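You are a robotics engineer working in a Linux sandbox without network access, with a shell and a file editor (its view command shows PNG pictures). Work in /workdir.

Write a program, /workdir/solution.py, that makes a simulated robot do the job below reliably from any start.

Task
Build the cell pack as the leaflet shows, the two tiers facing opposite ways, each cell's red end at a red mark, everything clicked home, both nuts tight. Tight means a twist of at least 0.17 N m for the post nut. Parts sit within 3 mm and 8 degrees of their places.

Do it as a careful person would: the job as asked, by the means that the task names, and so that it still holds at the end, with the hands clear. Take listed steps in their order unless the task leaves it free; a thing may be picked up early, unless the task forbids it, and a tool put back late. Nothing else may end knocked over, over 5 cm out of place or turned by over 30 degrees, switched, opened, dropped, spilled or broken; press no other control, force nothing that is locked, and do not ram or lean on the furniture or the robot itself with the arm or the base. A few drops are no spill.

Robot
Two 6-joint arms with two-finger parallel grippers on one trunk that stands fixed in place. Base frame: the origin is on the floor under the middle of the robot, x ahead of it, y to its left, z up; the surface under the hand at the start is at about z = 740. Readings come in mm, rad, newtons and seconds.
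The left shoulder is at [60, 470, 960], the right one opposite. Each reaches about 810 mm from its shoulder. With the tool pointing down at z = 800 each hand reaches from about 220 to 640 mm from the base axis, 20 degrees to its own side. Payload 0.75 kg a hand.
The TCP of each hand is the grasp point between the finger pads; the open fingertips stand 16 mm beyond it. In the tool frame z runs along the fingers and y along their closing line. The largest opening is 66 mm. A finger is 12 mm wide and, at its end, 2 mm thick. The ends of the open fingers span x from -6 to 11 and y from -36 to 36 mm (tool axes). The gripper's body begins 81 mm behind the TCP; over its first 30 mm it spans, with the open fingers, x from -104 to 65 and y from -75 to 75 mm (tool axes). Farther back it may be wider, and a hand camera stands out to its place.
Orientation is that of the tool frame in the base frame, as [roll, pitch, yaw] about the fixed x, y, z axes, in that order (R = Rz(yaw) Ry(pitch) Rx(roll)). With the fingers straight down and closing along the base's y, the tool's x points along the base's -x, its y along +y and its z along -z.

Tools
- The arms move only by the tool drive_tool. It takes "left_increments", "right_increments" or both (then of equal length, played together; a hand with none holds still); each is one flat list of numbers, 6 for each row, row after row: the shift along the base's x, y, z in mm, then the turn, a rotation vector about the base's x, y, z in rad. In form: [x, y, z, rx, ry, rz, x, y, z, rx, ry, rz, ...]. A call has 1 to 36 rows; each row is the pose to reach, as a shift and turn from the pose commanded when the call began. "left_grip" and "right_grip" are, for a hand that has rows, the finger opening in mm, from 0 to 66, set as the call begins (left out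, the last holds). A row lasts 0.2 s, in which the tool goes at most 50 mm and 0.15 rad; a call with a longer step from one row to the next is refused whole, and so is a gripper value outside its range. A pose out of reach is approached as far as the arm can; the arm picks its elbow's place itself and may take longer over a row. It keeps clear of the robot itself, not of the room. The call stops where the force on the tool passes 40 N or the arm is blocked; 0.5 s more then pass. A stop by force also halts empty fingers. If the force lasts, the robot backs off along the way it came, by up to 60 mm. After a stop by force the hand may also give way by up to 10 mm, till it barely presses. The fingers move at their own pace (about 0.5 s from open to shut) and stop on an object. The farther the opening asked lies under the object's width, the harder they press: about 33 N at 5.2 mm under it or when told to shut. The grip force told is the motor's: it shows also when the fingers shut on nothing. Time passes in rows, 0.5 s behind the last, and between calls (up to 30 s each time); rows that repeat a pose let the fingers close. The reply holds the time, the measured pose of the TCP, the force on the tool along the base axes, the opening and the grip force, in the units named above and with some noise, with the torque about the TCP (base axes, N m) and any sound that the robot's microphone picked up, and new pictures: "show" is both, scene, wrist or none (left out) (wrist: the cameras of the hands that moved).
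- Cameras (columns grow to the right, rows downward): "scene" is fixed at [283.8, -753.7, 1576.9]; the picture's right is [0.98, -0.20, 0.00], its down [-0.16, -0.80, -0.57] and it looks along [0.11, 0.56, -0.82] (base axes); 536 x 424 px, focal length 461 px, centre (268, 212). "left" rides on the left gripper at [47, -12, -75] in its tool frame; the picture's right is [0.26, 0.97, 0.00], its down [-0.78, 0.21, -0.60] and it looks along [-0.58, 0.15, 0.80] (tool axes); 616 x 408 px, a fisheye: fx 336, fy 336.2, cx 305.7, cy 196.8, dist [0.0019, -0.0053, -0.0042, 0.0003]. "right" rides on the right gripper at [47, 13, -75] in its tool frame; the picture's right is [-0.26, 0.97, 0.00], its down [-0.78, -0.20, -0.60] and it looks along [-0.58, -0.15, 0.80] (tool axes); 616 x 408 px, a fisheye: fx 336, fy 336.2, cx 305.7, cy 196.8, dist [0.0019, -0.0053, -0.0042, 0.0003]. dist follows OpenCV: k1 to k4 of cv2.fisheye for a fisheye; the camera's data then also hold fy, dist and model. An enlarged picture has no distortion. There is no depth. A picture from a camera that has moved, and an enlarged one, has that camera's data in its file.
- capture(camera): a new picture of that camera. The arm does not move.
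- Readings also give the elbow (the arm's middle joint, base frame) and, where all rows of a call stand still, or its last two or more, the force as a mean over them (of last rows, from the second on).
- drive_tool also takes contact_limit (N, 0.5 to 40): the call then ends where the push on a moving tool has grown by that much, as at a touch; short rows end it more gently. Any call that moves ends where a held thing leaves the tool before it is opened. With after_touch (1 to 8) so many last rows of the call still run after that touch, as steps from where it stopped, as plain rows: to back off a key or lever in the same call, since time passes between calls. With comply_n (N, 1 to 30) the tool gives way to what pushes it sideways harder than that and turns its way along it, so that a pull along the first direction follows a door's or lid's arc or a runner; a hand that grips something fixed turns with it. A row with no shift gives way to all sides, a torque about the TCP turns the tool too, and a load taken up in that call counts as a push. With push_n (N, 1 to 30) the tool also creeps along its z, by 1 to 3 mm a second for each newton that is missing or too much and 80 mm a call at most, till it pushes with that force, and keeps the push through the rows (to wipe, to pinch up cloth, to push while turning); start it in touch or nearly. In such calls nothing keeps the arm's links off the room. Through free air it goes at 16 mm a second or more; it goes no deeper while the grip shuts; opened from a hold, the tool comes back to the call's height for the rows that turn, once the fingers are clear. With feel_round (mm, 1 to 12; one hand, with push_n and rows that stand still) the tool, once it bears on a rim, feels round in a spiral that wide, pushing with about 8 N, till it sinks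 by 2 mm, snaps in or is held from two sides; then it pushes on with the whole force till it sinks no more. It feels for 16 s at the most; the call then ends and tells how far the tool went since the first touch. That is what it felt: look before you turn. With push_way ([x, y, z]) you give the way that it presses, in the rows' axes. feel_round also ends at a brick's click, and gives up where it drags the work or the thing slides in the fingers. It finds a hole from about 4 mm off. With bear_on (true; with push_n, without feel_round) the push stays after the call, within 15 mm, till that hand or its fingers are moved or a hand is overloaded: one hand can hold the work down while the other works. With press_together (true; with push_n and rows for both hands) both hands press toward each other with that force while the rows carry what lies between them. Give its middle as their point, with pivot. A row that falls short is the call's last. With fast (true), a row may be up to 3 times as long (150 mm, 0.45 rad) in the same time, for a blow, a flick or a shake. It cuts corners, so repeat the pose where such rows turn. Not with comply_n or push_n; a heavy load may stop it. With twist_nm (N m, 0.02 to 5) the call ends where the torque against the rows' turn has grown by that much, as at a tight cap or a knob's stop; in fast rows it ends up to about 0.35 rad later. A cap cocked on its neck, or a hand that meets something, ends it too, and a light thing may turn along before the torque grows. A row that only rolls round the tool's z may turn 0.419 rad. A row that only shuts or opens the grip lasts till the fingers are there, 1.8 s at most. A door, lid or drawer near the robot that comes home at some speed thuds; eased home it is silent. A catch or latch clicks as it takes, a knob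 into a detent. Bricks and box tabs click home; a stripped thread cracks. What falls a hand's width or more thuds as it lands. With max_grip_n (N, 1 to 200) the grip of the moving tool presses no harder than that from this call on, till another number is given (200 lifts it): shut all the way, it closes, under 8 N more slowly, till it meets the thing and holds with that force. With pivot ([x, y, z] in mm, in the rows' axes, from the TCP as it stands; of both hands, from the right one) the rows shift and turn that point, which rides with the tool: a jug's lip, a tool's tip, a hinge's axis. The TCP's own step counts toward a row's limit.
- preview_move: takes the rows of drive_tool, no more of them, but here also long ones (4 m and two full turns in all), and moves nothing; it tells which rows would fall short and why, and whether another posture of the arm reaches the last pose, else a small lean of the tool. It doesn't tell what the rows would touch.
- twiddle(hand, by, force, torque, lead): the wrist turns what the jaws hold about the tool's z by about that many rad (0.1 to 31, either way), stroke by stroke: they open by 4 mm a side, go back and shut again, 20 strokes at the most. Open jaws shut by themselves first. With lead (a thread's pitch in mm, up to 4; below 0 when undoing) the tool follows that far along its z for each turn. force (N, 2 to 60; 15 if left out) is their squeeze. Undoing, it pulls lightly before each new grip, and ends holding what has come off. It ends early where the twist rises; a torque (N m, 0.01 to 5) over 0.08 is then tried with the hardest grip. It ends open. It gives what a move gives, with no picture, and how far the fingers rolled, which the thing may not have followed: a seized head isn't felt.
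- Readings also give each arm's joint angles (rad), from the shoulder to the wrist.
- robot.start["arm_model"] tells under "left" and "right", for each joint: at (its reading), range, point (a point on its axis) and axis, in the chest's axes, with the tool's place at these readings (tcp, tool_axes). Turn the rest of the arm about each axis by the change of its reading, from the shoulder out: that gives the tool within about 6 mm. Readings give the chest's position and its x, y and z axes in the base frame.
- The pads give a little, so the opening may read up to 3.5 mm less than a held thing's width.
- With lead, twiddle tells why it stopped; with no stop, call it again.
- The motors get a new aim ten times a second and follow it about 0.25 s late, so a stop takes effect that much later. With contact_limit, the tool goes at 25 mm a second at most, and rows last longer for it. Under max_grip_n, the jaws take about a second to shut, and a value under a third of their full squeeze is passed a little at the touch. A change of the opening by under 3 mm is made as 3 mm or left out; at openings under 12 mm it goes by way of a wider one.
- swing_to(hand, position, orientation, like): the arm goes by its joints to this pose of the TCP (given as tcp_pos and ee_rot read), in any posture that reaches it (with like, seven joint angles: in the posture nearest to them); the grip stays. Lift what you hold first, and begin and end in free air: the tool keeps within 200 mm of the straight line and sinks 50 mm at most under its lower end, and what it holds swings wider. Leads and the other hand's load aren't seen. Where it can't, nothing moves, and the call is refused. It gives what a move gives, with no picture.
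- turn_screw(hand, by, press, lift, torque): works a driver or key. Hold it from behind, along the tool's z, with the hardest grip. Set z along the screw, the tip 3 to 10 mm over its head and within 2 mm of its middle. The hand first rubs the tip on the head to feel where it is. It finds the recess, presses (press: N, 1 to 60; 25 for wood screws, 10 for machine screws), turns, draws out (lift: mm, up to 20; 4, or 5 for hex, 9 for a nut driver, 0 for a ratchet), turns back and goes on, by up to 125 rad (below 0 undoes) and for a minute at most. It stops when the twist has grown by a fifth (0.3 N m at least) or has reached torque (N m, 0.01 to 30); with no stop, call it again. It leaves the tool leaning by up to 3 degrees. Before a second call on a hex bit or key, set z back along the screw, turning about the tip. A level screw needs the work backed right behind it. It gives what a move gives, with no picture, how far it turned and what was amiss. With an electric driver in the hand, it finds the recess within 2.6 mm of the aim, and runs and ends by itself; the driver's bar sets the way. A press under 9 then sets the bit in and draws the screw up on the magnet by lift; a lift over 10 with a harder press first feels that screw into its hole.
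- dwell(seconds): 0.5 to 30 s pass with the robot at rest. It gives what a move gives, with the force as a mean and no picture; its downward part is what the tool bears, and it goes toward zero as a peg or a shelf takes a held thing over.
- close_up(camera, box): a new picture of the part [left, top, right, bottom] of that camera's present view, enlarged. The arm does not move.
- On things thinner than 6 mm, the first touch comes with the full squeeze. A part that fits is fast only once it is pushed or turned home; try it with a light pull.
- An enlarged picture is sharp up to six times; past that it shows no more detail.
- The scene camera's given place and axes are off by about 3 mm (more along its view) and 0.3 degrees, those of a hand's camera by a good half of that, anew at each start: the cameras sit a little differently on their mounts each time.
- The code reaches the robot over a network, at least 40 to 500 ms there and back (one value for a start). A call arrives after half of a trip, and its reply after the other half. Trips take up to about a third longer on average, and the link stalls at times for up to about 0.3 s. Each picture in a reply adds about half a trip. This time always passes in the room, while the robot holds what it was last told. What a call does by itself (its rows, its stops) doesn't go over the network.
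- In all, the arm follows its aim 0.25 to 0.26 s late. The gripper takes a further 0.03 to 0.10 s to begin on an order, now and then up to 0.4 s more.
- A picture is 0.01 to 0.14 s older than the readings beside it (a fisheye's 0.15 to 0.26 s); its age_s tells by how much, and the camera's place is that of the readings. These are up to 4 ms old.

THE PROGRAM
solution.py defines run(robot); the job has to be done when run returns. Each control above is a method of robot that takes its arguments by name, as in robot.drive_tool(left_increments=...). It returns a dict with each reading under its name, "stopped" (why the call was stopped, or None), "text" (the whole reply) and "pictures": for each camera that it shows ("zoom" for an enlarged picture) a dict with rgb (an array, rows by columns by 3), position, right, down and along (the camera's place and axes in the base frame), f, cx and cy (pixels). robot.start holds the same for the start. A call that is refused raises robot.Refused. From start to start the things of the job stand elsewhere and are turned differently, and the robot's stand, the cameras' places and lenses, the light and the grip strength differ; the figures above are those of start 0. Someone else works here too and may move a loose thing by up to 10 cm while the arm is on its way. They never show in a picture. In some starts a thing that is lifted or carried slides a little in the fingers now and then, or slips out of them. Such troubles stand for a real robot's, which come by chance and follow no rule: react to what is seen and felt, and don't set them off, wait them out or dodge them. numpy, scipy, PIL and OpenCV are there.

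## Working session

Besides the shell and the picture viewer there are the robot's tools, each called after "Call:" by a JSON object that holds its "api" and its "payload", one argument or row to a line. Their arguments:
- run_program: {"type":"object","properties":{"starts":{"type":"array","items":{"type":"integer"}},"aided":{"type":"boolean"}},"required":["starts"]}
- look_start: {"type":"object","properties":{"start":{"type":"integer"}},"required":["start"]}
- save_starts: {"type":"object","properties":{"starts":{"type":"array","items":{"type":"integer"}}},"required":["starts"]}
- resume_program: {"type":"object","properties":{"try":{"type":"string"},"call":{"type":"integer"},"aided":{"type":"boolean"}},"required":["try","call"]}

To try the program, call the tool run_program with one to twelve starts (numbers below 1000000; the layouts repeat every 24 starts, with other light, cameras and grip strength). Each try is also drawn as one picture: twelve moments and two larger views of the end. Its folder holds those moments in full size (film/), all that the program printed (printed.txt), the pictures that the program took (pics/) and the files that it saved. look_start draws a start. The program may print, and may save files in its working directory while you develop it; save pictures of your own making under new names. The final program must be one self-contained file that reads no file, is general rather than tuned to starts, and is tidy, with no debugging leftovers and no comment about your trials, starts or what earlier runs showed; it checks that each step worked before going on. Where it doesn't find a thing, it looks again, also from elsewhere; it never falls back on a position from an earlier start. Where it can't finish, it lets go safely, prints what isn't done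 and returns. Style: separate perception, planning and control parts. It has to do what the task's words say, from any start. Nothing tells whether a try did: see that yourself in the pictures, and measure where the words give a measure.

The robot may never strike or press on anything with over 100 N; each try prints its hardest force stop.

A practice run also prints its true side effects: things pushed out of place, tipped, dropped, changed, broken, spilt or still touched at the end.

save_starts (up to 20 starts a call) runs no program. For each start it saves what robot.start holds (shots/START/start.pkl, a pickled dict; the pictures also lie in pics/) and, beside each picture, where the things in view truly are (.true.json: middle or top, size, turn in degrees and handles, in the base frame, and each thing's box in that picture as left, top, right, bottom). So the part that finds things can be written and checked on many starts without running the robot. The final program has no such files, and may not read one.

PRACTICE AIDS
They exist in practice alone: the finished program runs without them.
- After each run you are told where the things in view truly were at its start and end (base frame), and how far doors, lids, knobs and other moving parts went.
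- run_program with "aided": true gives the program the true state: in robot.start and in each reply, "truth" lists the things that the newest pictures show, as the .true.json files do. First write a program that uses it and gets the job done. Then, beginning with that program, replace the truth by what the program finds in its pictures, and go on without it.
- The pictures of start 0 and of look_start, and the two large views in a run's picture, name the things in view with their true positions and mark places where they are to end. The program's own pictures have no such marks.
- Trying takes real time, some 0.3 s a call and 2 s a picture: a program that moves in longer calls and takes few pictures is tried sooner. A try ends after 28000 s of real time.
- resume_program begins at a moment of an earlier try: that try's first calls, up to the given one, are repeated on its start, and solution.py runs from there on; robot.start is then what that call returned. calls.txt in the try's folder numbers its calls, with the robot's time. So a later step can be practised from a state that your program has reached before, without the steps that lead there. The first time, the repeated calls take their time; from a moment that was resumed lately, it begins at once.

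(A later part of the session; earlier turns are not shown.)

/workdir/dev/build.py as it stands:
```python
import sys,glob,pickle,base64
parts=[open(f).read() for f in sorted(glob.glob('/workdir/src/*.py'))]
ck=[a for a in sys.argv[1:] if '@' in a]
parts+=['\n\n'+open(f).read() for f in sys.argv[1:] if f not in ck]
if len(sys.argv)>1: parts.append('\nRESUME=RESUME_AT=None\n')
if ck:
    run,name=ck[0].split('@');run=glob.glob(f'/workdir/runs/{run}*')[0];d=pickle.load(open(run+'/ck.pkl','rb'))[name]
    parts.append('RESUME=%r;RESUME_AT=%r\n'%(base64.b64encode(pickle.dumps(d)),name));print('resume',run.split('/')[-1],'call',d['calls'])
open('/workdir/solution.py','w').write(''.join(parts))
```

```bash
cd /workdir; python3 dev/build.py dev/hooks.py dev/x6.py 034@'left nut'; cat src/a_geometry.py src/b_parts.py
```

```text
resume 034_start9 call 358
from functools import lru_cache
from itertools import product

import cv2
import numpy as np
from scipy.spatial import ConvexHull
from scipy.spatial.transform import Rotation

# =====================================================================================
# Geometry: a pose is a 4 x 4 matrix, lengths are in mm, angles in rad
# =====================================================================================

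EX, EY, EZ = np.eye(3)
DEG = np.pi / 180


def unit(v):
    return v / np.maximum(np.linalg.norm(v, axis=-1, keepdims=True), 1e-12)


def wrap(angle, period=2 * np.pi):
    return (angle + period / 2) % period - period / 2


def rot(vector):
    return cv2.Rodrigues(np.asarray(vector, float).copy())[0]


def rotvec(matrix):
    return Rotation.from_matrix(matrix).as_rotvec()


def pose(place=(0, 0, 0), turn=None):
    out = np.eye(4)
    out[:3, 3] = place
    if turn is not None:
        out[:3, :3] = turn
    return out


def shift(x=0.0, y=0.0, z=0.0):
    return pose((x, y, z))


def spin(vector):
    return pose(turn=rot(vector))


def flat(x, y, z, yaw):
    return pose((x, y, z), rot(EZ * yaw))


def inv(a):
    return pose(-a[:3, :3].T @ a[:3, 3], a[:3, :3].T)


def apply(a, points):
    return np.asarray(points, float) @ a[:3, :3].T + a[:3, 3]


def nudge(a, step):
    """The pose shifted by step[:3] and turned by step[3:] about its own origin, in the outer axes."""
    return pose(a[:3, 3] + step[:3], rot(step[3:]) @ a[:3, :3])


def between(a, b):
    """The step with which nudge takes a to b."""
    return np.r_[b[:3, 3] - a[:3, 3], rotvec(b[:3, :3] @ a[:3, :3].T)]


def ramp(value, zero, one):
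    return np.clip((value - zero) / (one - zero), 0, 1)


def heading(v):
    return float(np.arctan2(v[1], v[0]))


class Solid:
    """A convex body of one colour: its face planes and its edges."""

    def __init__(self, points, colour, traced=True):
        points = np.asarray(points, float)
        hull = ConvexHull(points)
        self.colour, self.traced = colour, traced
        self.points, self.triangles = points[hull.vertices], points[hull.simplices]
        _, first = np.unique(hull.equations.round(4) + 0.0, axis=0, return_index=True)
        self.planes = hull.equations[first]
        self.middle = (self.points.min(0) + self.points.max(0)) / 2
        self.radius = np.linalg.norm(self.points - self.middle, axis=1).max()
        edges = []
        for i, (corners, others) in enumerate(zip(hull.simplices, hull.neighbors)):
            for k, j in enumerate(others):
                if j > i and hull.equations[i, :3] @ hull.equations[j, :3] < 0.9999:
                    a, b = np.delete(corners, k)
                    edges.append([points[a], points[b], hull.equations[i, :3], hull.equations[j, :3]])
        self.edges = np.array(edges)

    def hit(self, origin, rays):
        """The distance along each ray to the body (inf for a miss) and the normal there."""
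        rate = rays @ self.planes[:, :3].T
        rate[np.abs(rate) < 1e-9] = 1e-9
        when = -(self.planes[:, :3] @ origin + self.planes[:, 3]) / rate
        entries = np.where(rate < 0, when, -np.inf)
        enter, leave = entries.max(1), np.where(rate > 0, when, np.inf).min(1)
        return np.where((enter < leave) & (enter > 0), enter, np.inf), self.planes[entries.argmax(1), :3]

    def distance(self, points):
        """A lower bound of each point's distance from the body, negative inside."""
        return (points @ self.planes[:, :3].T + self.planes[:, 3]).max(-1)


def moved(solids, place):
    return [Solid(apply(place, solid.points), solid.colour, solid.traced) for solid in solids]


def corners(xs, ys, zs):
    return np.array([(x, y, z) for x in xs for y in ys for z in zs], float)


def box(xs, ys, zs, colour, bevel=0.0, traced=True):
    points = corners(xs, ys, zs)
    if bevel:
        inward = bevel * np.sign(points.mean(0) - points)
        points = np.vstack([points + inward * keep for keep in 1 - np.eye(3)])
    return Solid(points, colour, traced)


def rod(middle, axis, radius, span, colour, sides=24, traced=True):
    """A cylinder along one of the axes (0, 1 or 2)."""
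    angles = np.arange(sides) * 2 * np.pi / sides
    radius *= 2 / (1 + np.cos(np.pi / sides))
    ring = np.array([(end, radius * np.cos(a), radius * np.sin(a)) for end in span for a in angles])
    return Solid(np.roll(ring, axis, axis=1) + middle, colour, traced)


def around(middle, size):
    return middle - size / 2, middle + size / 2


def thinned(points, spacing):
    return points[np.unique(np.round(points / spacing).astype(int), axis=0, return_index=True)[1]]


def skin(solids, spacing):
    """Points all over the surfaces of solids, their corners among them."""
    points = [solid.points for solid in solids]
    for triangle in np.concatenate([solid.triangles for solid in solids]):
        count = int(np.linalg.norm(triangle - np.roll(triangle, 1, 0), axis=1).max() / spacing) + 1
        a, b = np.triu_indices(count + 1)
        points.append(np.stack([a, b - a, count - b], 1) @ triangle / count)
    return thinned(np.vstack(points), spacing)


# =====================================================================================
# The parts. The pack's frame has its origin under the middle between the posts, x away
# from the robot, y along the posts' line and z up.
# =====================================================================================

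WHITE, RED, YELLOW, GREEN = (230, 230, 230), (210, 40, 40), (230, 190, 30), (40, 160, 70)
TEAL, BRASS, STEEL, SLATE = (30, 160, 170), (190, 140, 30), (170, 170, 170), (75, 78, 92)
DARK, BLACK, GROUND, FINGER = (45, 45, 50), (15, 15, 15), (150, 150, 150), (1, 2, 3)
MAT_BLUE, WOOD, SMOKE = (145, 155, 180), (215, 200, 160), (105, 120, 145)

MAT_Z, TABLE_Z, RISER = 750.0, 740.0, 8.0
ROW_PITCH, MAT_SPAN, TABLE_SPAN = 270.0, ((-206.5, 118.5), (-399.5, 399.5)), ((-272, 400), (-750, 750))
BAYS = (-73.5, -46.5, -19.5, 19.5, 46.5, 73.5)
PLATE, TIER, BAY_FLOOR = 7.2, 22.7, 2.9
PLATE_SPAN = (-55.6, 49.6), (-117.6, 117.6)
POST_Y, POST_TOP = 99.0, 65.0
CELL_RADIUS, CELL_LENGTH = 9.15, 65.0
DECK_TOP, BLOCK_TOP, SOCKET_TOP = 5.0, 18.9, 16.0
SOCKET_AT, SLOT_Y = (-28.0, -56.0), 19.0
NUT_TOP, BLADE, NOSE = 17.0, 11.5, 9.0
FUSE_SIZE, PLUG_SIZE, COVER_SIZE = (8.9, 28.8, 21.3), (9.8, 16.6, 19.6), (20.0, 80.0, 40.2)


def mark(xs, ys, z, colour):
    return box(xs, ys, (z, z + 0.05), colour)


def tray_shape(z):
    """One tier of bays with its red marks at +x."""
    top, floor = z + TIER, z + BAY_FLOOR
    solids = [box((-44, 44), (-87, 87), (z, floor), WHITE), box((-34, 34), (-4.9, 4.9), (z, top - 0.3), WHITE)]
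    for side in (-1, 1):
        wall = ((44, z), (44, top), (34.8, top), (32.9, top - 3.1), (32.9, z))
        solids.append(Solid([(side * x, y, h) for x, h in wall for y in (-87, 87)], WHITE))
        solids.append(box((-16, 16), (side * 87, side * 111), (z, top), WHITE))
    divider = ((9.6, z), (9.6, z + 11.9), (11.6, z + 14.5), (13.5, z + 14.5), (13.5, z))
    for y in BAYS:
        solids += [Solid([(x, y + side * d, h) for d, h in divider for x in (-32.9, 32.9)], WHITE) for side in (-1, 1)]
        solids += [mark((35.5, 43.4), around(y, 22), top, RED), box((44, 44.05), around(y, 22), (z + 7.6, z + 20.8), RED),
                   mark(around(20, 15), around(y, 4), floor, RED), mark(around(20, 4), around(y, 15), floor, RED)]
    return solids


def deck_shape():
    solids = [box((-44, 44), (-110.5, 110.5), (0, DECK_TOP), SLATE), box((-8, 8), (-38, 38), (DECK_TOP, BLOCK_TOP), DARK),
              mark((-24, -15), (-31, -7), DECK_TOP, GREEN), mark((-24, -15), (7, 31), DECK_TOP, YELLOW),
              box((16.1, 40), (-70, 70), (DECK_TOP, 6.4), GREEN),
              box(around(SOCKET_AT[0], 12.1), around(SOCKET_AT[1], 19.1), (DECK_TOP, SOCKET_TOP), YELLOW)]
    solids += [box(around(27.5, 10.8), around(y, 9.9), (6.4, 8.5), DARK) for y in (-55, -40, -10, 25, 40, 55)]
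    for side in (-1, 1):
        solids.append(rod((0, side * 98.7, 0), 2, 4.1, (DECK_TOP, DECK_TOP + 0.05), BLACK))
        solids.append(mark(around(0, 5.7), around(side * SLOT_Y, 27.7), BLOCK_TOP, BLACK))
    return solids


def base_shape():
    posts = [rod((0, side * POST_Y, 0), 2, 2.85, (PLATE, POST_TOP), STEEL, 12) for side in (-1, 1)]
    return tray_shape(PLATE) + posts + [box(*PLATE_SPAN, (0, PLATE - 0.3), DARK), box((-55.3, -45.7), (42.4, 69.8), (PLATE - 0.3, 18.6), YELLOW)]


def holder_shape():
    return tray_shape(0) + [rod((0, side * POST_Y, 0), 2, 3.9, (TIER, TIER + 0.05), BLACK) for side in (-1, 1)]


def mat_shape():
    """The mat with its pegs and stands, and the table under it."""
    solids = [box(*MAT_SPAN, (TABLE_Z - MAT_Z, 0), MAT_BLUE), box(*TABLE_SPAN, (-40, TABLE_Z - MAT_Z), WOOD)]
    solids += [box(around(x, 7.8), around(side * (166 + 19 * k), 2.8), (0, 3.7), DARK)
               for x in (-125.2, -173.5) for side in (-1, 1) for k in range(12)]
    stands = ((-15.5, 12.5, 19.5, 10), (42, 9.6, 32.5, 13), (100.5, 9.6, 32.5, 13))
    return solids + [box(around(-173, thick), around(y, wide), (0, high), DARK) for y, thick, wide, high in stands]


def block(size, colour, bevel=0.0):
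    return box(around(0, size[0]), around(0, size[1]), (0, size[2]), colour, bevel)


def fuse_shape(colour):
    return [block(FUSE_SIZE, colour, 0.5)] + [box((-0.5, 0.5), (side * 4.5, side * 12.5), (-BLADE, 0), STEEL) for side in (-1, 1)]


def cover_shape():
    points = block(np.add(COVER_SIZE, (0, 0, 1)), SMOKE, 1.0).points - EZ
    return [Solid(points[points[:, 2] > -0.5], SMOKE)]


class Grip:
    """A place to hold a part by. The fingers come down the frame's z, close along its y and reach `depths` below it.

    The point `centre` of the pads (along the tool's x) goes to one of the `spots` on the frame's x.
    """

    def __init__(self, frame, width, depths, spots=(0,), centre=3.6):
        self.frame, self.width, self.depths, self.spots, self.centre = frame, width, depths, spots, centre


def block_grips(size, axes):
    """Grips on a block from each of its sides, closing along some of its axes."""
    size, grips = np.array(size), []
    for up in np.vstack([np.eye(3), -np.eye(3)]):
        for across in (np.eye(3)[axis] for axis in axes if not up[axis]):
            along = np.cross(across, up)
            height, length = np.abs(up) @ size, np.abs(along) @ size
            depth = min(height / 2 - 0.7, 6.0)
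            frame = pose(EZ * size[2] / 2 + up * max(height / 2 - 9, 0), np.stack([along, across, up], 1))
            grips.append(Grip(frame, across @ size, (depth, depth - 3), np.linspace(-1, 1, 3 if length < 30 else 5) * (length / 2 - 7)))
    return grips


class Kind:
    """A sort of part: its shape, its grips, its first solids' tints, the turns in which it rests and those that leave it the same."""

    def __init__(self, name, shape, grips=(), tints=(), rests=((0, 0, 0),), twins=((0, 0, 0),), squeeze=200.0, convincing=0.7):
        self.name, self.shape, self.grips, self.tints, self.squeeze, self.convincing = name, shape, grips, tints, squeeze, convincing
        self.skin = skin(shape, 4.0) if grips else None
        self.cores = [solid.middle + 0.7 * (skin([solid], solid.radius / 4) - solid.middle) for solid in shape[:len(tints)]]
        self.twins = np.array([spin(turn) for turn in twins])
        self.rests = [self.resting(spin(turn)) for turn in rests]

    def resting(self, turned):
        """The pose in which the part, so turned, lies centred on the level z = 0."""
        points = apply(turned, np.vstack([solid.points for solid in self.shape]))
        middle = (points.min(0) + points.max(0)) / 2
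        return shift(-middle[0], -middle[1], -points[:, 2].min()) @ turned


IS_RED, IS_GOLD, IS_GREEN, IS_TEAL = range(4)
QUARTER = np.pi / 2
UPRIGHT, ON_FACE, ON_END, UPSIDE_DOWN = (0, 0, 0), (0, QUARTER, 0), (QUARTER, 0, 0), (0, np.pi, 0)
EITHER_WAY = ((0, 0, 0), (0, 0, np.pi))

MAT = Kind('mat', mat_shape())
BASE = Kind('base', base_shape(), [Grip(shift(z=PLATE + TIER - 3.8), 9.8, (3.3,), (-12, -6, 0, 6, 12))])
HOLDER = Kind('upper holder', holder_shape(), [Grip(flat(x, y, TIER - 9, QUARTER), 11.0, (7.0, 3.0), (-1.5, 0, 1.5))
                                             for x in (-38.5, 38.5) for y in BAYS[2:4]])
DECK = Kind('fuse deck', deck_shape(), [Grip(flat(0, 0, BLOCK_TOP - 7, QUARTER), 16.0, (5.0,), (-8, 0, 8))])
CELL = Kind('cell', [rod((0, 0, 0), 0, CELL_RADIUS, (-31.75, 16.75), TEAL), rod((0, 0, 0), 0, CELL_RADIUS, (16.75, 31.75), RED)],
            [Grip(np.eye(4), 2 * CELL_RADIUS, (4.0,), (-16, -8, 0, 8, 16))], (IS_TEAL, IS_RED),
            twins=[EX * angle * DEG for angle in (0, -5, 5, -10, 10, -20, 20, -32, 32)])
NUT = Kind('nut', [rod((0, 0, 0), 2, 11.15, (8, NUT_TOP), BRASS), rod((0, 0, 0), 2, 6.8, (0, 8), BRASS),
                   rod((0, 0, 0), 2, 3.28, (NUT_TOP, NUT_TOP + 0.05), BLACK)],
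           [Grip(shift(z=12.5), 22.5, (9.0,), centre=2.0)], (IS_GOLD,), twins=[EZ * angle * DEG for angle in range(0, 360, 20)], convincing=0.45)
YELLOW_FUSE, GREEN_FUSE = (Kind(name, fuse_shape(colour), block_grips(FUSE_SIZE, (0, 1)), (tint,), (ON_FACE, ON_END), EITHER_WAY)
                           for name, colour, tint in (('yellow fuse', YELLOW, IS_GOLD), ('green fuse', GREEN, IS_GREEN)))
PLUG = Kind('plug', [block(PLUG_SIZE, RED, 0.9), box(around(0, 5.5), around(0, 12.7), (-NOSE, 0), YELLOW, 0.2)],
            block_grips(PLUG_SIZE, (0, 1)), (IS_RED, IS_GOLD), (ON_FACE, ON_END), EITHER_WAY)
COVER = Kind('cover', cover_shape(), block_grips(COVER_SIZE, (0, 2)), (), (ON_FACE, UPRIGHT, UPSIDE_DOWN, ON_END), EITHER_WAY, 15.0, 0.6)

STOCK = {CELL: 12, NUT: 2, YELLOW_FUSE: 1, GREEN_FUSE: 1, PLUG: 1}

# Room to leave for the leaflet behind the mat and the cloth beside it.
SURROUNDINGS = [box((135, 400), (-235, 235), (-10, 350), WHITE), box((-40, 400), (-800, -425), (-10, 60), DARK)]
# The robot's own stand, which it keeps its hands clear of.
STAND_SHAPE = [box((100, 180), (-600, 600), (700, 850), DARK), box((100, 158), (-600, 600), (700, 950), DARK)]


class Seat:
    """A part's `home` in the pack. Its `guides` meet the pack `entry` above that, and it may be let go up to `give` above it."""

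    def __init__(self, name, kind, home, entry, guides, give=0.0):
        self.name, self.kind, self.home, self.entry, self.guides, self.give = name, kind, home, entry, np.array(guides, float), give
        self.shape = moved(kind.shape, home)


def cell_seats(tier, z, yaw):
    return [Seat(f'{tier} cell {k + 1}', CELL, flat(0, BAYS[k], z + BAY_FLOOR + CELL_RADIUS, yaw), 20.0, [(-32, 0, 0), (32, 0, 0)], 10.5)
            for k in (5, 4, 0, 1, 2, 3)]


HOLDER_Z, DECK_Z = PLATE + TIER, PLATE + 2 * TIER
HOLES, BLADES = [(0, -POST_Y, 0), (0, POST_Y, 0)], [(0, -8, -BLADE), (0, 8, -BLADE)]
LOWER_CELLS, UPPER_CELLS = cell_seats('lower', PLATE, 0), cell_seats('upper', HOLDER_Z, np.pi)
HOLDER_SEAT = Seat('upper holder', HOLDER, flat(0, 0, HOLDER_Z, np.pi), POST_TOP - HOLDER_Z, HOLES)
DECK_SEAT = Seat('fuse deck', DECK, shift(z=DECK_Z), POST_TOP - DECK_Z, HOLES)
NUT_SEATS = [Seat(f'{side} nut', NUT, shift(0, y, DECK_Z + DECK_TOP), POST_TOP - DECK_Z - DECK_TOP, [(0, 0, 0)])
             for side, y in (('left', POST_Y), ('right', -POST_Y))]
FUSE_SEATS = [Seat(kind.name, kind, shift(0, y, DECK_Z + BLOCK_TOP), BLADE, BLADES) for kind, y in ((YELLOW_FUSE, SLOT_Y), (GREEN_FUSE, -SLOT_Y))]
COVER_SEAT = Seat('cover', COVER, shift(z=DECK_Z + DECK_TOP), BLOCK_TOP - DECK_TOP, [(0, -38, 0), (0, 38, 0)])
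PLUG_SEAT = Seat('plug', PLUG, shift(*SOCKET_AT, DECK_Z + SOCKET_TOP), NOSE, [(0, -5, -NOSE), (0, 5, -NOSE)])
```

```bash
cd /workdir; cat src/h_control.py
```

```text
# =====================================================================================
# Control
# =====================================================================================

MOST_ROWS = 34
# How far a joint's aim leads it (rad): for each unit of its load, while it slides, and at most while it sticks.
DROOP = np.array([0, -7, -3.8, -40, -42, 0]) / 1000
SLIDING = np.array([2.4, 7, 6, 2.5, 3.4, 3]) / 1000
STICKING = np.array([3.5, 7, 7, 5.5, 5.5, 7]) / 1000
LOADED_FRICTION = np.array([0, 4, 0, 0, 0, 0]) / 1000
STIFFNESS = np.array([240, 240, 230, 40, 40, 40])
SHOULDER, ROLL = np.eye(6)[[1, 5]]
AIM_LOW = JOINT_LOW - [0, 0, 0.04, 0, 0.1, 0]


class Link:
    """Passes calls to the robot and keeps the newest of each reading."""

    def __init__(self, robot):
        self.robot, self.reply = robot, dict(robot.start)

    def call(self, tool, **arguments):
        self.reply.update({'stopped': None}, **getattr(self.robot, tool)(**arguments))
        return self.reply


class Hand:
    """Moves one arm along paths of joint angles, making up for the joints' friction, and takes its pictures.

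    `held` is the thing between its fingers, and `load` that thing's pose in the tool's frame.
    """

    def __init__(self, link, side):
        self.link, self.side = link, side
        self.lens = Picture(link.reply['pictures'][side])
        self.arm, self.mounts = Arm(side, inv(self.reading) @ self.lens.camera), 1
        self.signs = np.where([1, 0, 0, 1, 0, 1], -self.arm.sign, 1)
        self.aim = self.balance(self.q)
        self.held, self.load, self.hold_gap = None, None, 0.0

    def read(self, name):
        return self.link.reply[f'{self.side}_{name}']

    @property
    def reading(self):
        return pose(self.read('tcp_pos'), Rotation.from_euler('xyz', self.read('ee_rot')).as_matrix())

    @property
    def q(self):
        """The joint angles: their own coarse readings, refined by the reading of the tool's pose."""
        coarse = np.delete(self.read('joint angles'), 2) * self.signs
        tool, origins, axes = self.arm.chain(coarse)
        trust = 1 / np.array([0.1] * 3 + [0.001] * 3) ** 2
        rates = np.hstack([np.cross(axes, tool[:3, 3] - origins), axes])
        return coarse + np.linalg.solve(rates * trust @ rates.T + np.eye(6) / 0.0006 ** 2, rates * trust @ between(tool, self.reading))

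    @property
    def tool(self):
        return self.arm.true_pose(self.q)

    @property
    def gap(self):
        return self.read('finger_gap')

    def command(self, aims, grip=None, **options):
        """Send the motors through joint aims, one for each row or as many more as the rows' limits need."""
        rows, last = [], self.aim
        for aim in np.clip(aims, AIM_LOW, JOINT_HIGH):
            step = between(*self.arm.read_pose(np.array([last, aim])))
            count = int(max(np.linalg.norm(step[:3]) / ROW_SHIFT, np.linalg.norm(step[3:]) / ROW_TURN)) + 1
            rows += list(np.linspace(last, aim, count + 1)[1:])
            last = aim
        if grip is not None:
            options[f'{self.side}_grip'] = float(grip)
        heard = ''
        while rows:
            start = self.arm.read_pose(self.aim)
            steps = [between(start, p) for p in self.arm.read_pose(np.array(rows[:MOST_ROWS]))]
            count = next((k for k, step in enumerate(steps) if np.linalg.norm(step[3:]) > 2.9), len(steps))
            reply = self.link.call('drive_tool', **{f'{self.side}_increments': np.ravel(steps[:count]).tolist()}, **options)
            heard += reply['text']
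            if reply['stopped']:
                self.aim = self.q
                break
            self.aim, rows = rows[count - 1], rows[count:]
        return heard

    def balance(self, q):
        """The aim at which the motors just bear the arm's weight."""
        return q + DROOP * self.arm.loads(q)

    def anchor(self):
        """Set the motors' aim anew by a swing on the spot: a stop or a row that fell short leaves it unknown."""
        self.aim = np.clip(self.balance(self.q), AIM_LOW, JOINT_HIGH)
        tool = self.arm.read_pose(self.aim)
        self.link.call('swing_to', hand=self.side, position=tool[:3, 3].tolist(), like=np.insert(self.aim * self.signs, 2, 0).tolist(),
                       orientation=Rotation.from_matrix(tool[:3, :3]).as_euler('xyz').tolist())

    def follow(self, path, rest=0, **options):
        """Go through joint angles, one for each row."""
        at, way, aims = self.q, np.zeros(6), []
        for q in path:
            moves = np.abs(q - at) > 0.001
            way, at = np.where(moves, np.sign(q - at), way), np.where(moves, q, at)
            aims.append(self.balance(q) + way * (SLIDING + LOADED_FRICTION * self.arm.loads(q)))
        return self.command(aims + aims[-1:] * rest, **options)

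    def creep(self, goal, points, share=0.65, rows=2):
        """Lean on the joints, too gently for them to jump, so that points on the tool drift towards a goal pose's."""
        q = self.q
        miss = (apply(goal, points) - apply(self.tool, points)) * [1, 1, 0.3]
        rates = self.arm.rates(q, points) * [1, 1, 0.3]
        wanted = np.einsum('pjk,pk->j', rates, miss) / np.maximum(np.sqrt((rates ** 2).sum((0, 2)) * len(points)), 60)
        self.command([self.balance(q) + share * (STICKING + LOADED_FRICTION * self.arm.loads(q)) * np.clip(wanted / 0.3, -1, 1)] * rows)

    def line(self, goal, speed=8.0, **options):
        """Move the tool straight to a pose, by about `speed` mm in a row."""
        start = self.tool
        step = between(start, goal)
        count = int(max(np.linalg.norm(step[:3]), 100 * np.linalg.norm(step[3:])) / speed) + 2
        shares = np.sin(np.linspace(0, QUARTER, count + 1)[1:]) if count > 2 else (0.5, 1)
        return self.follow(self.arm.joints(np.array([nudge(start, step * share) for share in shares])), **options)

    def miss(self, goal, points):
        """How far points on the tool are from where a goal pose has them: to the side, and in height."""
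        off = apply(self.tool, points) - apply(goal, points)
        return np.linalg.norm(off[:, :2], axis=1).max(), off[:, 2].mean()

    def settle(self, goal, points, tolerance, tries=4):
        """Work points on the tool to within a tolerance of where a goal pose has them."""
        for _ in range(tries):
            aside, above = self.miss(goal, points)
            if max(aside, 0.7 * abs(above)) < tolerance:
                break
            if aside > 3 or abs(above) > 1.5:
                self.follow([self.arm.joints(goal)])
            else:
                self.creep(goal, points)

    def on_arc(self, goal, points):
        """The tool's pose at its present height from which the shoulder alone would lower it to a goal pose."""
        q = self.arm.joints(goal)
        return self.arm.true_pose(q + SHOULDER * self.miss(goal, points)[1] / self.arm.rates(q, points)[:, 1, 2].mean())

    def align(self, goal, points, tolerance, tries=8):
        """Work points on the tool onto the shoulder's arc down to a goal pose. Returns how far they stay off."""
        for _ in range(tries):
            wanted = self.on_arc(goal, points)
            if self.miss(wanted, points)[0] < tolerance:
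                break
            self.creep(wanted, points)
        return self.miss(self.on_arc(goal, points), points)[0]

    def sink(self, depth, points):
        """Lower points on the tool by the shoulder alone, which moves without jumps."""
        q, depth = self.q, max(depth, 0)
        turn = -depth / self.arm.rates(q, points)[:, 1, 2].mean()
        return self.follow([q + SHOULDER * turn * share for share in np.linspace(0, 1, int(depth / 2.5) + 2)[1:]], rest=1)

    def press(self, point, force, rows=6):
        """Push straight down with a point on the tool, and ease off again. Returns what was heard and the lowest pose."""
        q = self.q
        torques = -force * self.arm.rates(q, [point])[0, :, 2] / 1000
        lead = torques / STIFFNESS + np.clip(torques / 0.3, -1, 1) * (SLIDING + LOADED_FRICTION * self.arm.loads(q))
        heard = self.command([self.balance(q) + lead * share for share in np.r_[np.linspace(0, 1, rows + 1)[1:], 1]])
        lowest = self.tool
        self.command(np.linspace(self.aim, self.balance(self.q), 4)[1:])
        return heard, lowest

    def roll(self, angle, step, grip=None, **options):
        """Turn the last joint alone to an angle, by `step` in a row, after the fingers have gone to `grip`. Returns why it stopped."""
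        turn, rows = angle - self.aim[5], []
        if grip is not None:
            options[f'{self.side}_grip'], rows = float(grip), [0, 0, 0]
        rows += list(np.linspace(0, turn, int(abs(turn) / step) + 2)[1:])
        steps = np.outer(rows, np.r_[0, 0, 0, self.arm.read_pose(self.aim)[:3, 2]])
        stopped = self.link.call('drive_tool', **{f'{self.side}_increments': steps.ravel().tolist()}, **options)['stopped']
        self.aim = self.q if stopped else self.aim + ROLL * turn
        return stopped

    @property
    def twist(self):
        """The torque against a forward roll."""
        return -self.reading[:3, 2] @ self.read('wrist_torque')

    def bear_down(self, share):
        """Take a share of the shoulder's friction off the way down."""
        q = self.q
        self.command([self.balance(q) + SHOULDER * share * (SLIDING + LOADED_FRICTION * self.arm.loads(q))])

    def grip(self, opening, **options):
        return self.command([self.aim], grip=opening, **options)

    def picture(self):
        """A new picture of the hand's camera, taken at rest."""
        for _ in range(3):
            before = self.reading
            self.command([self.aim], show='wrist')
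            if np.linalg.norm(between(before, self.reading)[:3]) < 0.8:
                break
        data = self.link.reply['pictures'][self.side]
        self.mounts += 1
        change = between(self.arm.given_mount, inv(self.reading) @ Picture(data).camera)
        self.arm.given_mount = nudge(self.arm.given_mount, change / self.mounts)
        return HandPicture(data, self.arm, self.q, self.gap)

    def close_up(self, point, radius):
        """An enlarged picture of what lies within a radius of a point."""
        seen = apply(inv(self.tool @ self.arm.mount()), point)
        half = np.clip(self.lens.focal[0] * radius / np.linalg.norm(seen), 40, self.lens.height / 2)
        middle = np.clip(self.lens.project(seen), half, np.array([self.lens.width, self.lens.height]) - half)
        data = self.link.call('close_up', camera=self.side, box=[int(v) for v in np.r_[middle - half, middle + half]])['pictures']['zoom']
        return HandPicture(data, self.arm, self.q, self.gap)
```

```bash
cd /workdir; cat src/i_skills.py src/j_job.py
```

```text
# =====================================================================================
# Skills
# =====================================================================================

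ROLL_END, TIGHT, TWIST_AIM = 2.8, 0.17, 0.26


class Failed(Exception):
    """A step did not work."""


class Worker:
    """Both hands, with what they can do to the things of the world. One hand works while the other is parked."""

    def __init__(self, robot):
        self.link, self.world = Link(robot), World()
        self.hands = {side: Hand(self.link, side) for side in ('left', 'right')}
        self.finder = Finder(self.world, [hand.arm for hand in self.hands.values()])
        self.parked = set()

    def nearer_hand(self, point):
        return self.hands['left' if point[1] > 0 else 'right']

    def park(self, hand):
        if hand not in self.parked:
            self.travel(hand, hand.arm.joints(pose((310, hand.arm.sign * 520, 990), leaning(-hand.arm.sign * 0.5))))
            self.parked.add(hand)

    def engage(self, hand):
        for other in self.hands.values():
            if other is not hand:
                self.park(other)
        self.parked.discard(hand)

    def travel(self, hand, goal, grip=None):
        """Go to joint angles, over everything in the way."""
        gaps = sorted(float(round(gap)) for gap in (hand.gap, hand.gap if grip is None else grip))
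        load = apply(hand.load, hand.held.kind.skin) if hand.held else None
        path = plan_transit(hand.arm, self.world.relief([hand.held]), hand.q, goal, gaps, load)
        if hand.arm.true_pose(path[1])[2, 3] > hand.tool[2, 3] + 12:
            hand.follow(paced(hand.arm, path[:2]))
            path = path[1:]
        hand.follow(paced(hand.arm, path, 0.7 if hand.held else 1.0), grip=grip)
        self.check_hold(hand)
        hand.anchor()

    def check_hold(self, hand):
        if hand.held:
            hand.held.place = hand.tool @ hand.load
            if abs(hand.gap - hand.hold_gap) > 3:
                raise Failed(f'the {hand.held.kind.name} slipped')

    def view(self, hand, target, wish, distance):
        """A picture of a point from about the wished side, or None if the hand can get none."""
        goal = plan_view(hand.arm, self.world.relief(), target, wish, distance)
        if goal is None:
            return None
        self.engage(hand)
        self.travel(hand, goal, WIDEST)
        return hand.picture()

    def locate(self, hand, thing, reach):
        """Find a large part within a reach of where it is expected, looking from several sides if need be."""
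        for yaw, along in ((0, 0), (-50, -0.5), (50, 0.5), (-90, 0), (0, 1), (0, -1)):
            target = thing.middle + EY * along * reach[1]
            picture = self.view(hand, target, leaning(hand.arm.sign * yaw * DEG), 300)
            if picture is not None and self.finder.sight(picture, thing, reach) is not None:
                return picture
        raise Failed(f'the {thing.kind.name} is not to be seen')

    def study(self, hand, thing, views):
        """Look at a large part from several sides (yaw, tilt, heading of the tilt, distance), to calibrate the arm."""
        for yaw, tilt, towards, distance in views:
            wish = leaning(hand.arm.sign * yaw * DEG, tilt * DEG, hand.arm.sign * towards * DEG)
            picture = self.view(hand, thing.middle + [0, hand.arm.sign * 20, 10], wish, distance)
            if picture is not None:
                self.finder.sight(picture, thing, (24, 24))

    def calibrate(self):
        """Find the deck, the base, the holder and the mat, and learn from them how the arms err."""
        left, right, world = self.hands['left'], self.hands['right'], self.world
        round_side_part = ((0, 0, 0, 210), (70, 20, 90, 170), (-70, 25, -90, 170), (0, 35, 0, 200))
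        round_base = ((-50, 30, -60, 190), (30, 20, -60, 200), (-100, 25, -90, 170))
        deck = world.add(DECK, flat(550, -320, MAT_Z + RISER, 0))
        self.finder.sight_fingers(self.locate(right, deck, (110, 200)))
        self.study(right, deck, round_side_part)
        base = world.add(BASE, shift(y=ROW_PITCH, z=-RISER) @ deck.place)
        self.locate(right, base, (110, 110))
        self.study(right, base, round_base)
        holder = world.add(HOLDER, base.place @ flat(0, ROW_PITCH, 0, np.pi))
        self.finder.sight_fingers(self.locate(left, holder, (130, 130)))
        self.study(left, holder, round_side_part)
        self.study(left, base, round_base)
        world.add(MAT, base.place)

    def survey(self, round_number):
        """Look over the whole strip in front of the large parts, from other sides in each round, and note the loose parts."""
        mat, pictures = self.world.the(MAT), []
        spots = [(-150, y, 0) for y in range(490, -491, -140)] if round_number % 2 == 0 else \
            [(-130 - 50 * (k % 2), y, 0) for k, y in enumerate(range(-420, 421, 120))]
        for k, spot in enumerate(spots):
            target = apply(mat.place, spot)
            hand = self.nearer_hand(target)
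            sign = hand.arm.sign
            wishes = (leaning(-sign * 120 * DEG, 10 * DEG, sign * 60 * DEG), leaning(0, 15 * DEG, np.pi), leaning(sign * 60 * DEG, 15 * DEG, -sign * 120 * DEG))
            picture = self.view(hand, target, wishes[(k % 2 + round_number) % 3], 240)
            if picture is not None:
                self.finder.scan(picture)
                pictures.append(picture)
        return pictures

    def close_looks(self, thing, headings):
        """Yield an enlarged picture of a small part from each heading from which it is clearly made out, and update its pose."""
        hand = self.nearer_hand(thing.middle)
        for towards in headings:
            if self.view(hand, thing.middle, leaning(towards, 14 * DEG, towards), 140) is not None:
                picture = hand.close_up(thing.middle, thing.kind.shape[0].radius + 18)
                fit = self.finder.measure(picture, thing)
                if fit.share > thing.kind.convincing:
                    thing.place = fit.place
                    yield picture

    def inspect_cover(self, cover):
        """Look at the cover from several sides to tell which is the open one. Returns whether it is there."""
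        across, votes = heading(cover.place[:, 0 if abs(cover.place[2, 2]) > 0.7 else 2]), []
        for picture in self.close_looks(cover, across + np.array([0, 180, 35, -145, -35, 145]) * DEG):
            votes.append(self.finder.open_side(picture, cover))
            if len(votes) > 1 and abs(sum(votes)) > 0.1:
                break
        if sum(votes) < 0:
            cover.place = cover.place @ pose(EZ * COVER_SIZE[2], rot(UPSIDE_DOWN))
        return bool(votes)

    def find_cover(self, pictures):
        found = self.finder.search_cover(pictures, apply(self.world.the(MAT).place, (-150, 0, 0)), (120, 500))
        for place in [place for _, place in found if abs(self.finder.ground(place[:3, 3]) - apply(place, COVER.skin)[:, 2].min()) < 5][:3]:
            if self.inspect_cover(self.world.add(COVER, place)):
                return
            self.world.things.pop()

    def examine(self, hand, thing):
        """Measure a loose part, and its neighbours, from close above."""
        picture = hand.picture()
        self.finder.scan(picture)
        if thing not in self.world.things:
            raise Failed(f'the {thing.kind.name} is not where it was')
        if thing.kind in (BASE, HOLDER, DECK):
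            fit = self.finder.fit_level(picture, thing) or self.finder.fit_level(picture, thing, (40, 40))
        else:
            fit = self.finder.measure(hand.close_up(thing.middle, thing.kind.shape[0].radius + 14), thing)
        if fit is None or fit.share < 0.45:
            raise Failed(f'the {thing.kind.name} does not show clearly')
        thing.place, thing.landmark = fit.place, None

    def approach(self, thing, plan):
        """Bring a hand over a part and measure it. Returns the tool's pose for the grip, or None if the plan no longer holds."""
        hand = self.hands[plan.arm.side]
        self.engage(hand)
        self.travel(hand, hand.arm.joints(raised(thing.place @ plan.pick_twin @ plan.grasp, HOVER)), WIDEST)
        self.examine(hand, thing)
        tools = raised(thing.place @ thing.kind.twins @ plan.grasp, HOVER)
        steps = np.array([between(hand.tool, tool) for tool in tools])
        near = (np.linalg.norm(steps[:, :3], axis=1) < 20) & (np.linalg.norm(steps[:, 3:], axis=1) < 0.4)
        wanted = np.outer(near, np.arange(len(grasps_of(thing.kind)[0])) == plan.number)
        stance = Stances(hand.arm, self.world.relief([thing]), thing.kind, thing.place, Stances.PICKING, 2.0, 15, wanted)
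        if not np.isfinite(stance.costs[plan.number]):
            return None
        plan.pick_twin, plan.opening = stance.twins[plan.number], stance.openings[plan.number]
        return raised(thing.place @ plan.pick_twin @ plan.grasp, stance.lifts[plan.number])

    def grasp(self, hand, thing, plan, tool):
        """Come down on a part and shut the fingers on it."""
        tips = TIP + np.outer([-0.5, 0.5], EY * plan.opening)
        hand.follow(hand.arm.joints(np.array([raised(tool, height) for height in (HOVER - 4, HOVER - 8, 22, 16, 10, 5, 2, 0.5, 0)])), grip=plan.opening)
        hand.settle(tool, tips, 1.5)
        nominal = inv(plan.grasp)
        hand.load = nudge(nominal, between(nominal, inv(hand.tool) @ thing.place @ plan.pick_twin) * [1, 0, 1, 0, 1, 0])
        hand.grip(0, max_grip_n=thing.kind.squeeze)
        if not -5 < hand.gap - plan.width < 2.5:
            hand.grip(plan.opening)
            hand.line(raised(tool, HOVER), 15)
            raise Failed(f'the fingers did not get hold of the {thing.kind.name}')
        hand.held, hand.hold_gap, thing.held = thing, hand.gap, True

    def release(self, hand, opening, twin):
        self.check_hold(hand)
        hand.held.place, hand.held.held, hand.held = hand.held.place @ inv(twin), False, None
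        hand.grip(opening)

    def lift(self, hand, height):
        hand.line(raised(hand.tool, height), 10)
        self.check_hold(hand)
        hand.anchor()

    def measure_load(self, hand):
        """Measure how the held part sits in the fingers."""
        thing, picture = hand.held, hand.picture()
        self.check_hold(hand)
        if thing.kind not in (HOLDER, DECK):
            picture = hand.close_up(thing.middle, thing.kind.shape[0].radius + 14)
        fit = self.finder.fit_held(picture, thing)
        if fit.share > 0.45:
            thing.place, hand.load = fit.place, inv(picture.tool) @ fit.place
        return picture

    def set_down(self, hand, plan):
        """Put the held part down on the free place of its plan."""
        self.travel(hand, hand.arm.joints(raised(plan.goal @ plan.put_twin @ inv(hand.load), HOVER)))
        self.measure_load(hand)
        tool = plan.goal @ plan.put_twin @ inv(hand.load)
        hand.line(raised(tool, 5))
        hand.sink(hand.miss(tool, [TIP])[1] + 6, [TIP])
        hand.command([hand.balance(hand.q)])
        self.release(hand, plan.width + 12, plan.put_twin)
        self.lift(hand, HOVER)

    def slide(self, hand, goal):
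        """Drag the held base over the mat, aiming the farther ahead the more it lags."""
        tool, lead = goal @ inv(hand.load), np.zeros(6)
        for _ in range(5):
            hand.line(nudge(raised(tool, 3), lead), 7, rest=1)
            self.check_hold(hand)
            lag = between(hand.tool, tool) * [1, 1, 0, 0, 0, 1]
            if np.linalg.norm(lag[:2]) < 3:
                break
            lead = np.clip(lead + 0.9 * lag, -35, 35)
        hand.command(np.linspace(hand.aim, hand.balance(hand.q), 3)[1:])
        self.release(hand, 22, np.eye(4))
        self.lift(hand, HOVER + 10)
        self.find_pack(hand)

    def find_pack(self, hand, picture=None):
        picture = picture or hand.picture()
        if not any(self.finder.track_pack(picture, reach) for reach in (4, 9, 16)):
            raise Failed('the pack does not show clearly')

    def seated(self, hand, seat, plan, height=0.0):
        """The tool's pose at which the held part is a height above its seat."""
        return raised(self.world.the(BASE).place @ seat.home @ plan.put_twin @ inv(hand.load), height)

    def rehearse(self, seat, plan):
        """Measure the pack from where the hand will hold a part that is large enough to hide it."""
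        hand = self.hands[plan.arm.side]
        self.engage(hand)
        self.travel(hand, hand.arm.joints(raised(plan.goal @ plan.put_twin @ plan.grasp, seat.entry + 15)), WIDEST)
        self.find_pack(hand)

    def gauge(self, hand, seat, plan):
        """Measure the held part and, unless it hides that, the pack. Returns the part's guides in the tool's frame."""
        self.measure_load(hand)
        if seat.kind not in (HOLDER, DECK):
            self.find_pack(hand)
        return apply(hand.load @ inv(plan.put_twin), seat.guides)

    def enter(self, hand, seat, plan):
        """Line the held part up with its seat and lower it a little way in."""
        self.travel(hand, hand.arm.joints(self.seated(hand, seat, plan, seat.entry + 20)))
        guides = self.gauge(hand, seat, plan)
        hand.line(self.seated(hand, seat, plan, seat.entry + 7), 5)
        hand.settle(self.seated(hand, seat, plan, seat.entry + 6), guides, 2.5)
        if seat.kind is not CELL:
            guides = self.gauge(hand, seat, plan)
        mouth = self.seated(hand, seat, plan, seat.entry)
        hand.align(mouth, guides, 1.2 if seat.kind is CELL else 0.35)
        hand.sink(hand.miss(mouth, guides)[1] + 5, guides)
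        return guides

    def leave_in(self, hand, seat, plan):
        thing = hand.held
        self.release(hand, plan.width + (3.5 if seat.kind is CELL else 10), plan.put_twin)
        self.lift(hand, 22)
        thing.seat, thing.place = seat, self.world.the(BASE).place @ seat.home

    def push_home(self, hand, top, forces):
        """Press on a point (a pose in the pack's frame) with the fingertips, harder and harder till there is a click."""
        top = self.world.the(BASE).place @ top
        tool = plan_push(hand.arm, self.world.relief(), top, 8.0, hand.tool)
        if tool is None:
            raise Failed('the fingertips cannot get at the part')
        if np.linalg.norm(between(hand.tool, tool)[3:]) > 0.3:
            self.travel(hand, hand.arm.joints(raised(tool, 20)), 8.0)
        point = apply(inv(tool), top[:3, 3])
        hand.line(raised(tool, 6), 4, grip=8.0)
        hand.align(tool, [point], 1.5)
        hand.sink(hand.miss(tool, [point])[1] + 2, [point])
        heard = any('heard' in hand.press(point, force)[0] for force in forces)
        depth = hand.miss(tool, [point])[1]
        self.lift(hand, 25)
        return heard, depth

    def regrip_nut(self, hand, nut, angle, squeeze):
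        """Open, measure the pack and the nut on its post, wind the wrist back and shut again. Returns the nut's height over its seat."""
        hand.bear_down(0)
        hand.roll(hand.q[0] + hand.arm.sign * QUARTER, 0.4, grip=36.0)
        hand.anchor()
        self.find_pack(hand)
        fit, place = self.finder.fit_seated(hand.close_up(nut.middle, 25), nut, nut.seat.entry)
        if fit.share < NUT.convincing:
            raise Failed('the nut is not on its post')
        hand.roll(angle, 0.4)
        hand.settle(flat(*nut.place[:3, 3], heading(hand.tool[:, 0])) @ pose((-1.2, 0, 5.5 + TIP[2]), rot(EX * np.pi)), [TIP], 0.8)
        hand.grip(0, max_grip_n=squeeze)
        return place[2, 3]

    def run_down(self, hand, nut):
        """Spin a nut down its post with a light grip till it is felt and seen to sit. Returns the wrist's idle torque."""
        idle = []
        for _ in range(14):
            height = self.regrip_nut(hand, nut, -ROLL_END, 14.0)
            hand.bear_down(0.3 if height < nut.seat.entry - 2.5 else 1.0)
            if not hand.roll(ROLL_END, 0.3, twist_nm=0.09):
                idle.append(hand.twist)
            elif height < 1.8:
                return max(np.median(idle), 0.04) if idle else 0.06
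        raise Failed('the nut does not run down its post')

    def tighten(self, hand, nut, idle):
        """Turn a nut on in small steps with the hardest grip, till the twist is well over what is asked. Returns that twist."""
        best = 0.0
        for _ in range(3):
            self.regrip_nut(hand, nut, -1.0, 200.0)
            twists = [0.0]
            while len(twists) < 20 and best < TWIST_AIM:
                hand.roll(hand.aim[5] + (0.04 if twists[-1] > 0.1 else 0.08), 0.05)
                twists.append(hand.twist - idle)
                best = max(best, min(twists[-2:]))
            hand.roll(hand.q[5], 0.05)
            if best > TIGHT + 0.03:
                return best
        raise Failed('the nut does not get tight')


# =====================================================================================
# The job
# =====================================================================================

class Job:
    """Builds the pack step by step, in the leaflet's order."""

    def __init__(self, robot):
        self.worker = Worker(robot)
        self.world, self.arms = self.worker.world, [hand.arm for hand in self.worker.hands.values()]

    def take(self, choose):
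        """Get hold of the part and by the plan that `choose` gives, choosing anew if a close look spoils the plan."""
        for _ in range(4):
            thing, plan = choose()
            if plan is None:
                raise Failed('no hand can get at the part')
            if plan.seat in (HOLDER_SEAT, DECK_SEAT):
                self.worker.rehearse(plan.seat, plan)
            tool = self.worker.approach(thing, plan)
            if tool is not None:
                hand = self.worker.hands[plan.arm.side]
                self.worker.grasp(hand, thing, plan, tool)
                return hand, plan
        raise Failed(f'the {thing.kind.name} keeps lying otherwise than planned')

    def move_aside(self, thing, reserved):
        def choose():
            picks = pick_stances(self.arms, self.world.relief([thing]), thing)
            return thing, plan_removal(picks, self.world.relief([thing], reserved), thing)

        hand, plan = self.take(choose)
        self.worker.lift(hand, 20)
        self.worker.set_down(hand, plan)

    def look_around(self):
        self.worker.calibrate()
        pictures = self.worker.survey(0)
        if not self.world.complete():
            pictures += self.worker.survey(1)
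        self.worker.find_cover(pictures)
        self.world.unseen = []

    def draw_base_near(self):
        """Slide the base to where the hands can work on it from above."""
        base = self.world.the(BASE)
        for _ in range(8):
            goal, in_way = plan_workplace(self.arms, self.world)
            if goal is None:
                raise Failed('there is no room to work on the base')
            if not in_way:
                break
            self.move_aside(min(in_way, key=lambda thing: thing.kind is HOLDER), [([swept_by_base(base.place, goal, 20)], np.eye(4))])

        def choose():
            relief = self.world.relief([base])
            return base, cheapest(Transfer(pick, Stances(pick.arm, relief, BASE, goal, Stances.PUTTING, 1.0))
                                  for pick in pick_stances(self.arms, relief, base))

        hand, plan = self.take(choose)
        self.worker.slide(hand, goal)

    def choose_part(self, seat):
        """A loose part for a seat, and its transfer: into the seat if one can be had, or else to a stopover."""
        if not self.world.loose(seat.kind):
            self.worker.survey(1)
        pack, options = self.world.the(BASE).place, []
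        puts = seat_stances(self.arms, self.world.relief(), seat, pack)
        for thing in sorted(self.world.loose(seat.kind), key=lambda thing: -thing.middle[1] * np.sign(seat.home[1, 3])):
            picks = pick_stances(self.arms, self.world.relief([thing]), thing)
            options.append((thing, picks, cheapest(Transfer(pick, put) for pick, put in zip(picks, puts))))
            if options[-1][2] and options[-1][2].cost < GOOD_ENOUGH:
                break
        best = cheapest(plan for _, _, plan in options)
        if best:
            best.seat = seat
            return next(thing for thing, _, plan in options if plan is best), best
        for thing, picks, _ in options:
            plan = plan_stopover(picks, puts, self.world.relief([thing]), seat.kind)
            if plan:
                return thing, plan
        return None, None

    def fetch(self, seat):
        """Take up a part so that it can go into its seat. Returns the hand and its plan."""
        for _ in range(3):
            hand, plan = self.take(lambda: self.choose_part(seat))
            self.worker.lift(hand, 20)
            if plan.seat:
                return hand, plan
            self.worker.set_down(hand, plan)
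        raise Failed(f'the {seat.name} cannot be brought to its place')
```

Call:
{"api": "resume_program", "payload": {
  "try": "034_start9",
  "call": 358,
  "aided": true
}}

```text
start 9: the program ran to its end; ended at 1045 s after 152 calls; force stops 0; side effects: none; picture: runs/035_start9/film.png
truly, at the start (base frame, mm): pack base middle [528.0, -42.0, 782.0], turned -89.0 degrees; upper cell holder middle [526.0, 228.0, 761.0], turned 91.0 degrees; fuse deck middle [535.0, -312.0, 767.0], turned -89.0 degrees; lithium cell middle [381.0, 95.0, 759.0], turned -132.0 degrees; lithium cell middle [377.0, 169.0, 759.0], turned -89.0 degrees; lithium cell middle [262.0, 222.0, 749.0], turned 132.0 degrees; lithium cell middle [316.0, 274.0, 759.0], turned -57.0 degrees; lithium cell middle [319.0, 414.0, 749.0], turned -89.0 degrees; lithium cell middle [408.0, 303.0, 759.0], turned 91.0 degrees; lithium cell middle [384.0, -219.0, 759.0], turned 91.0 degrees; lithium cell middle [384.0, -257.0, 759.0], turned -89.0 degrees; lithium cell middle [385.0, -295.0, 759.0], turned -89.0 degrees; lithium cell middle [386.0, -333.0, 759.0], turned -89.0 degrees; lithium cell middle [386.0, -371.0, 759.0], turned 91.0 degrees; lithium cell middle [449.0, -440.0, 759.0], turned 162.0 degrees; post nut middle [409.0, -63.0, 758.0], turned -30.0 degrees
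truly, at the end (base frame, mm): pack base middle [484.0, 3.0, 782.0], turned -87.0 degrees; upper cell holder middle [487.0, 4.0, 791.0], turned 93.0 degrees; fuse deck middle [487.0, 4.0, 812.0], turned -87.0 degrees; lithium cell middle [381.0, 95.0, 759.0], turned -132.0 degrees; lithium cell middle [377.0, 169.0, 759.0], turned -89.0 degrees; lithium cell middle [262.0, 222.0, 749.0], turned 132.0 degrees; lithium cell middle [316.0, 274.0, 759.0], turned -57.0 degrees; lithium cell middle [319.0, 414.0, 749.0], turned -89.0 degrees; lithium cell middle [408.0, 303.0, 759.0], turned 91.0 degrees; lithium cell middle [384.0, -219.0, 759.0], turned 91.0 degrees; lithium cell middle [384.0, -257.0, 759.0], turned -89.0 degrees; lithium cell middle [385.0, -295.0, 759.0], turned -89.0 degrees; lithium cell middle [386.0, -333.0, 759.0], turned -89.0 degrees; lithium cell middle [386.0, -371.0, 759.0], turned 91.0 degrees; lithium cell middle [449.0, -440.0, 759.0], turned 162.0 degrees; post nut middle [482.0, 102.0, 816.0], turned 139.0 degrees
failed the yellow fuse is not where it was
```

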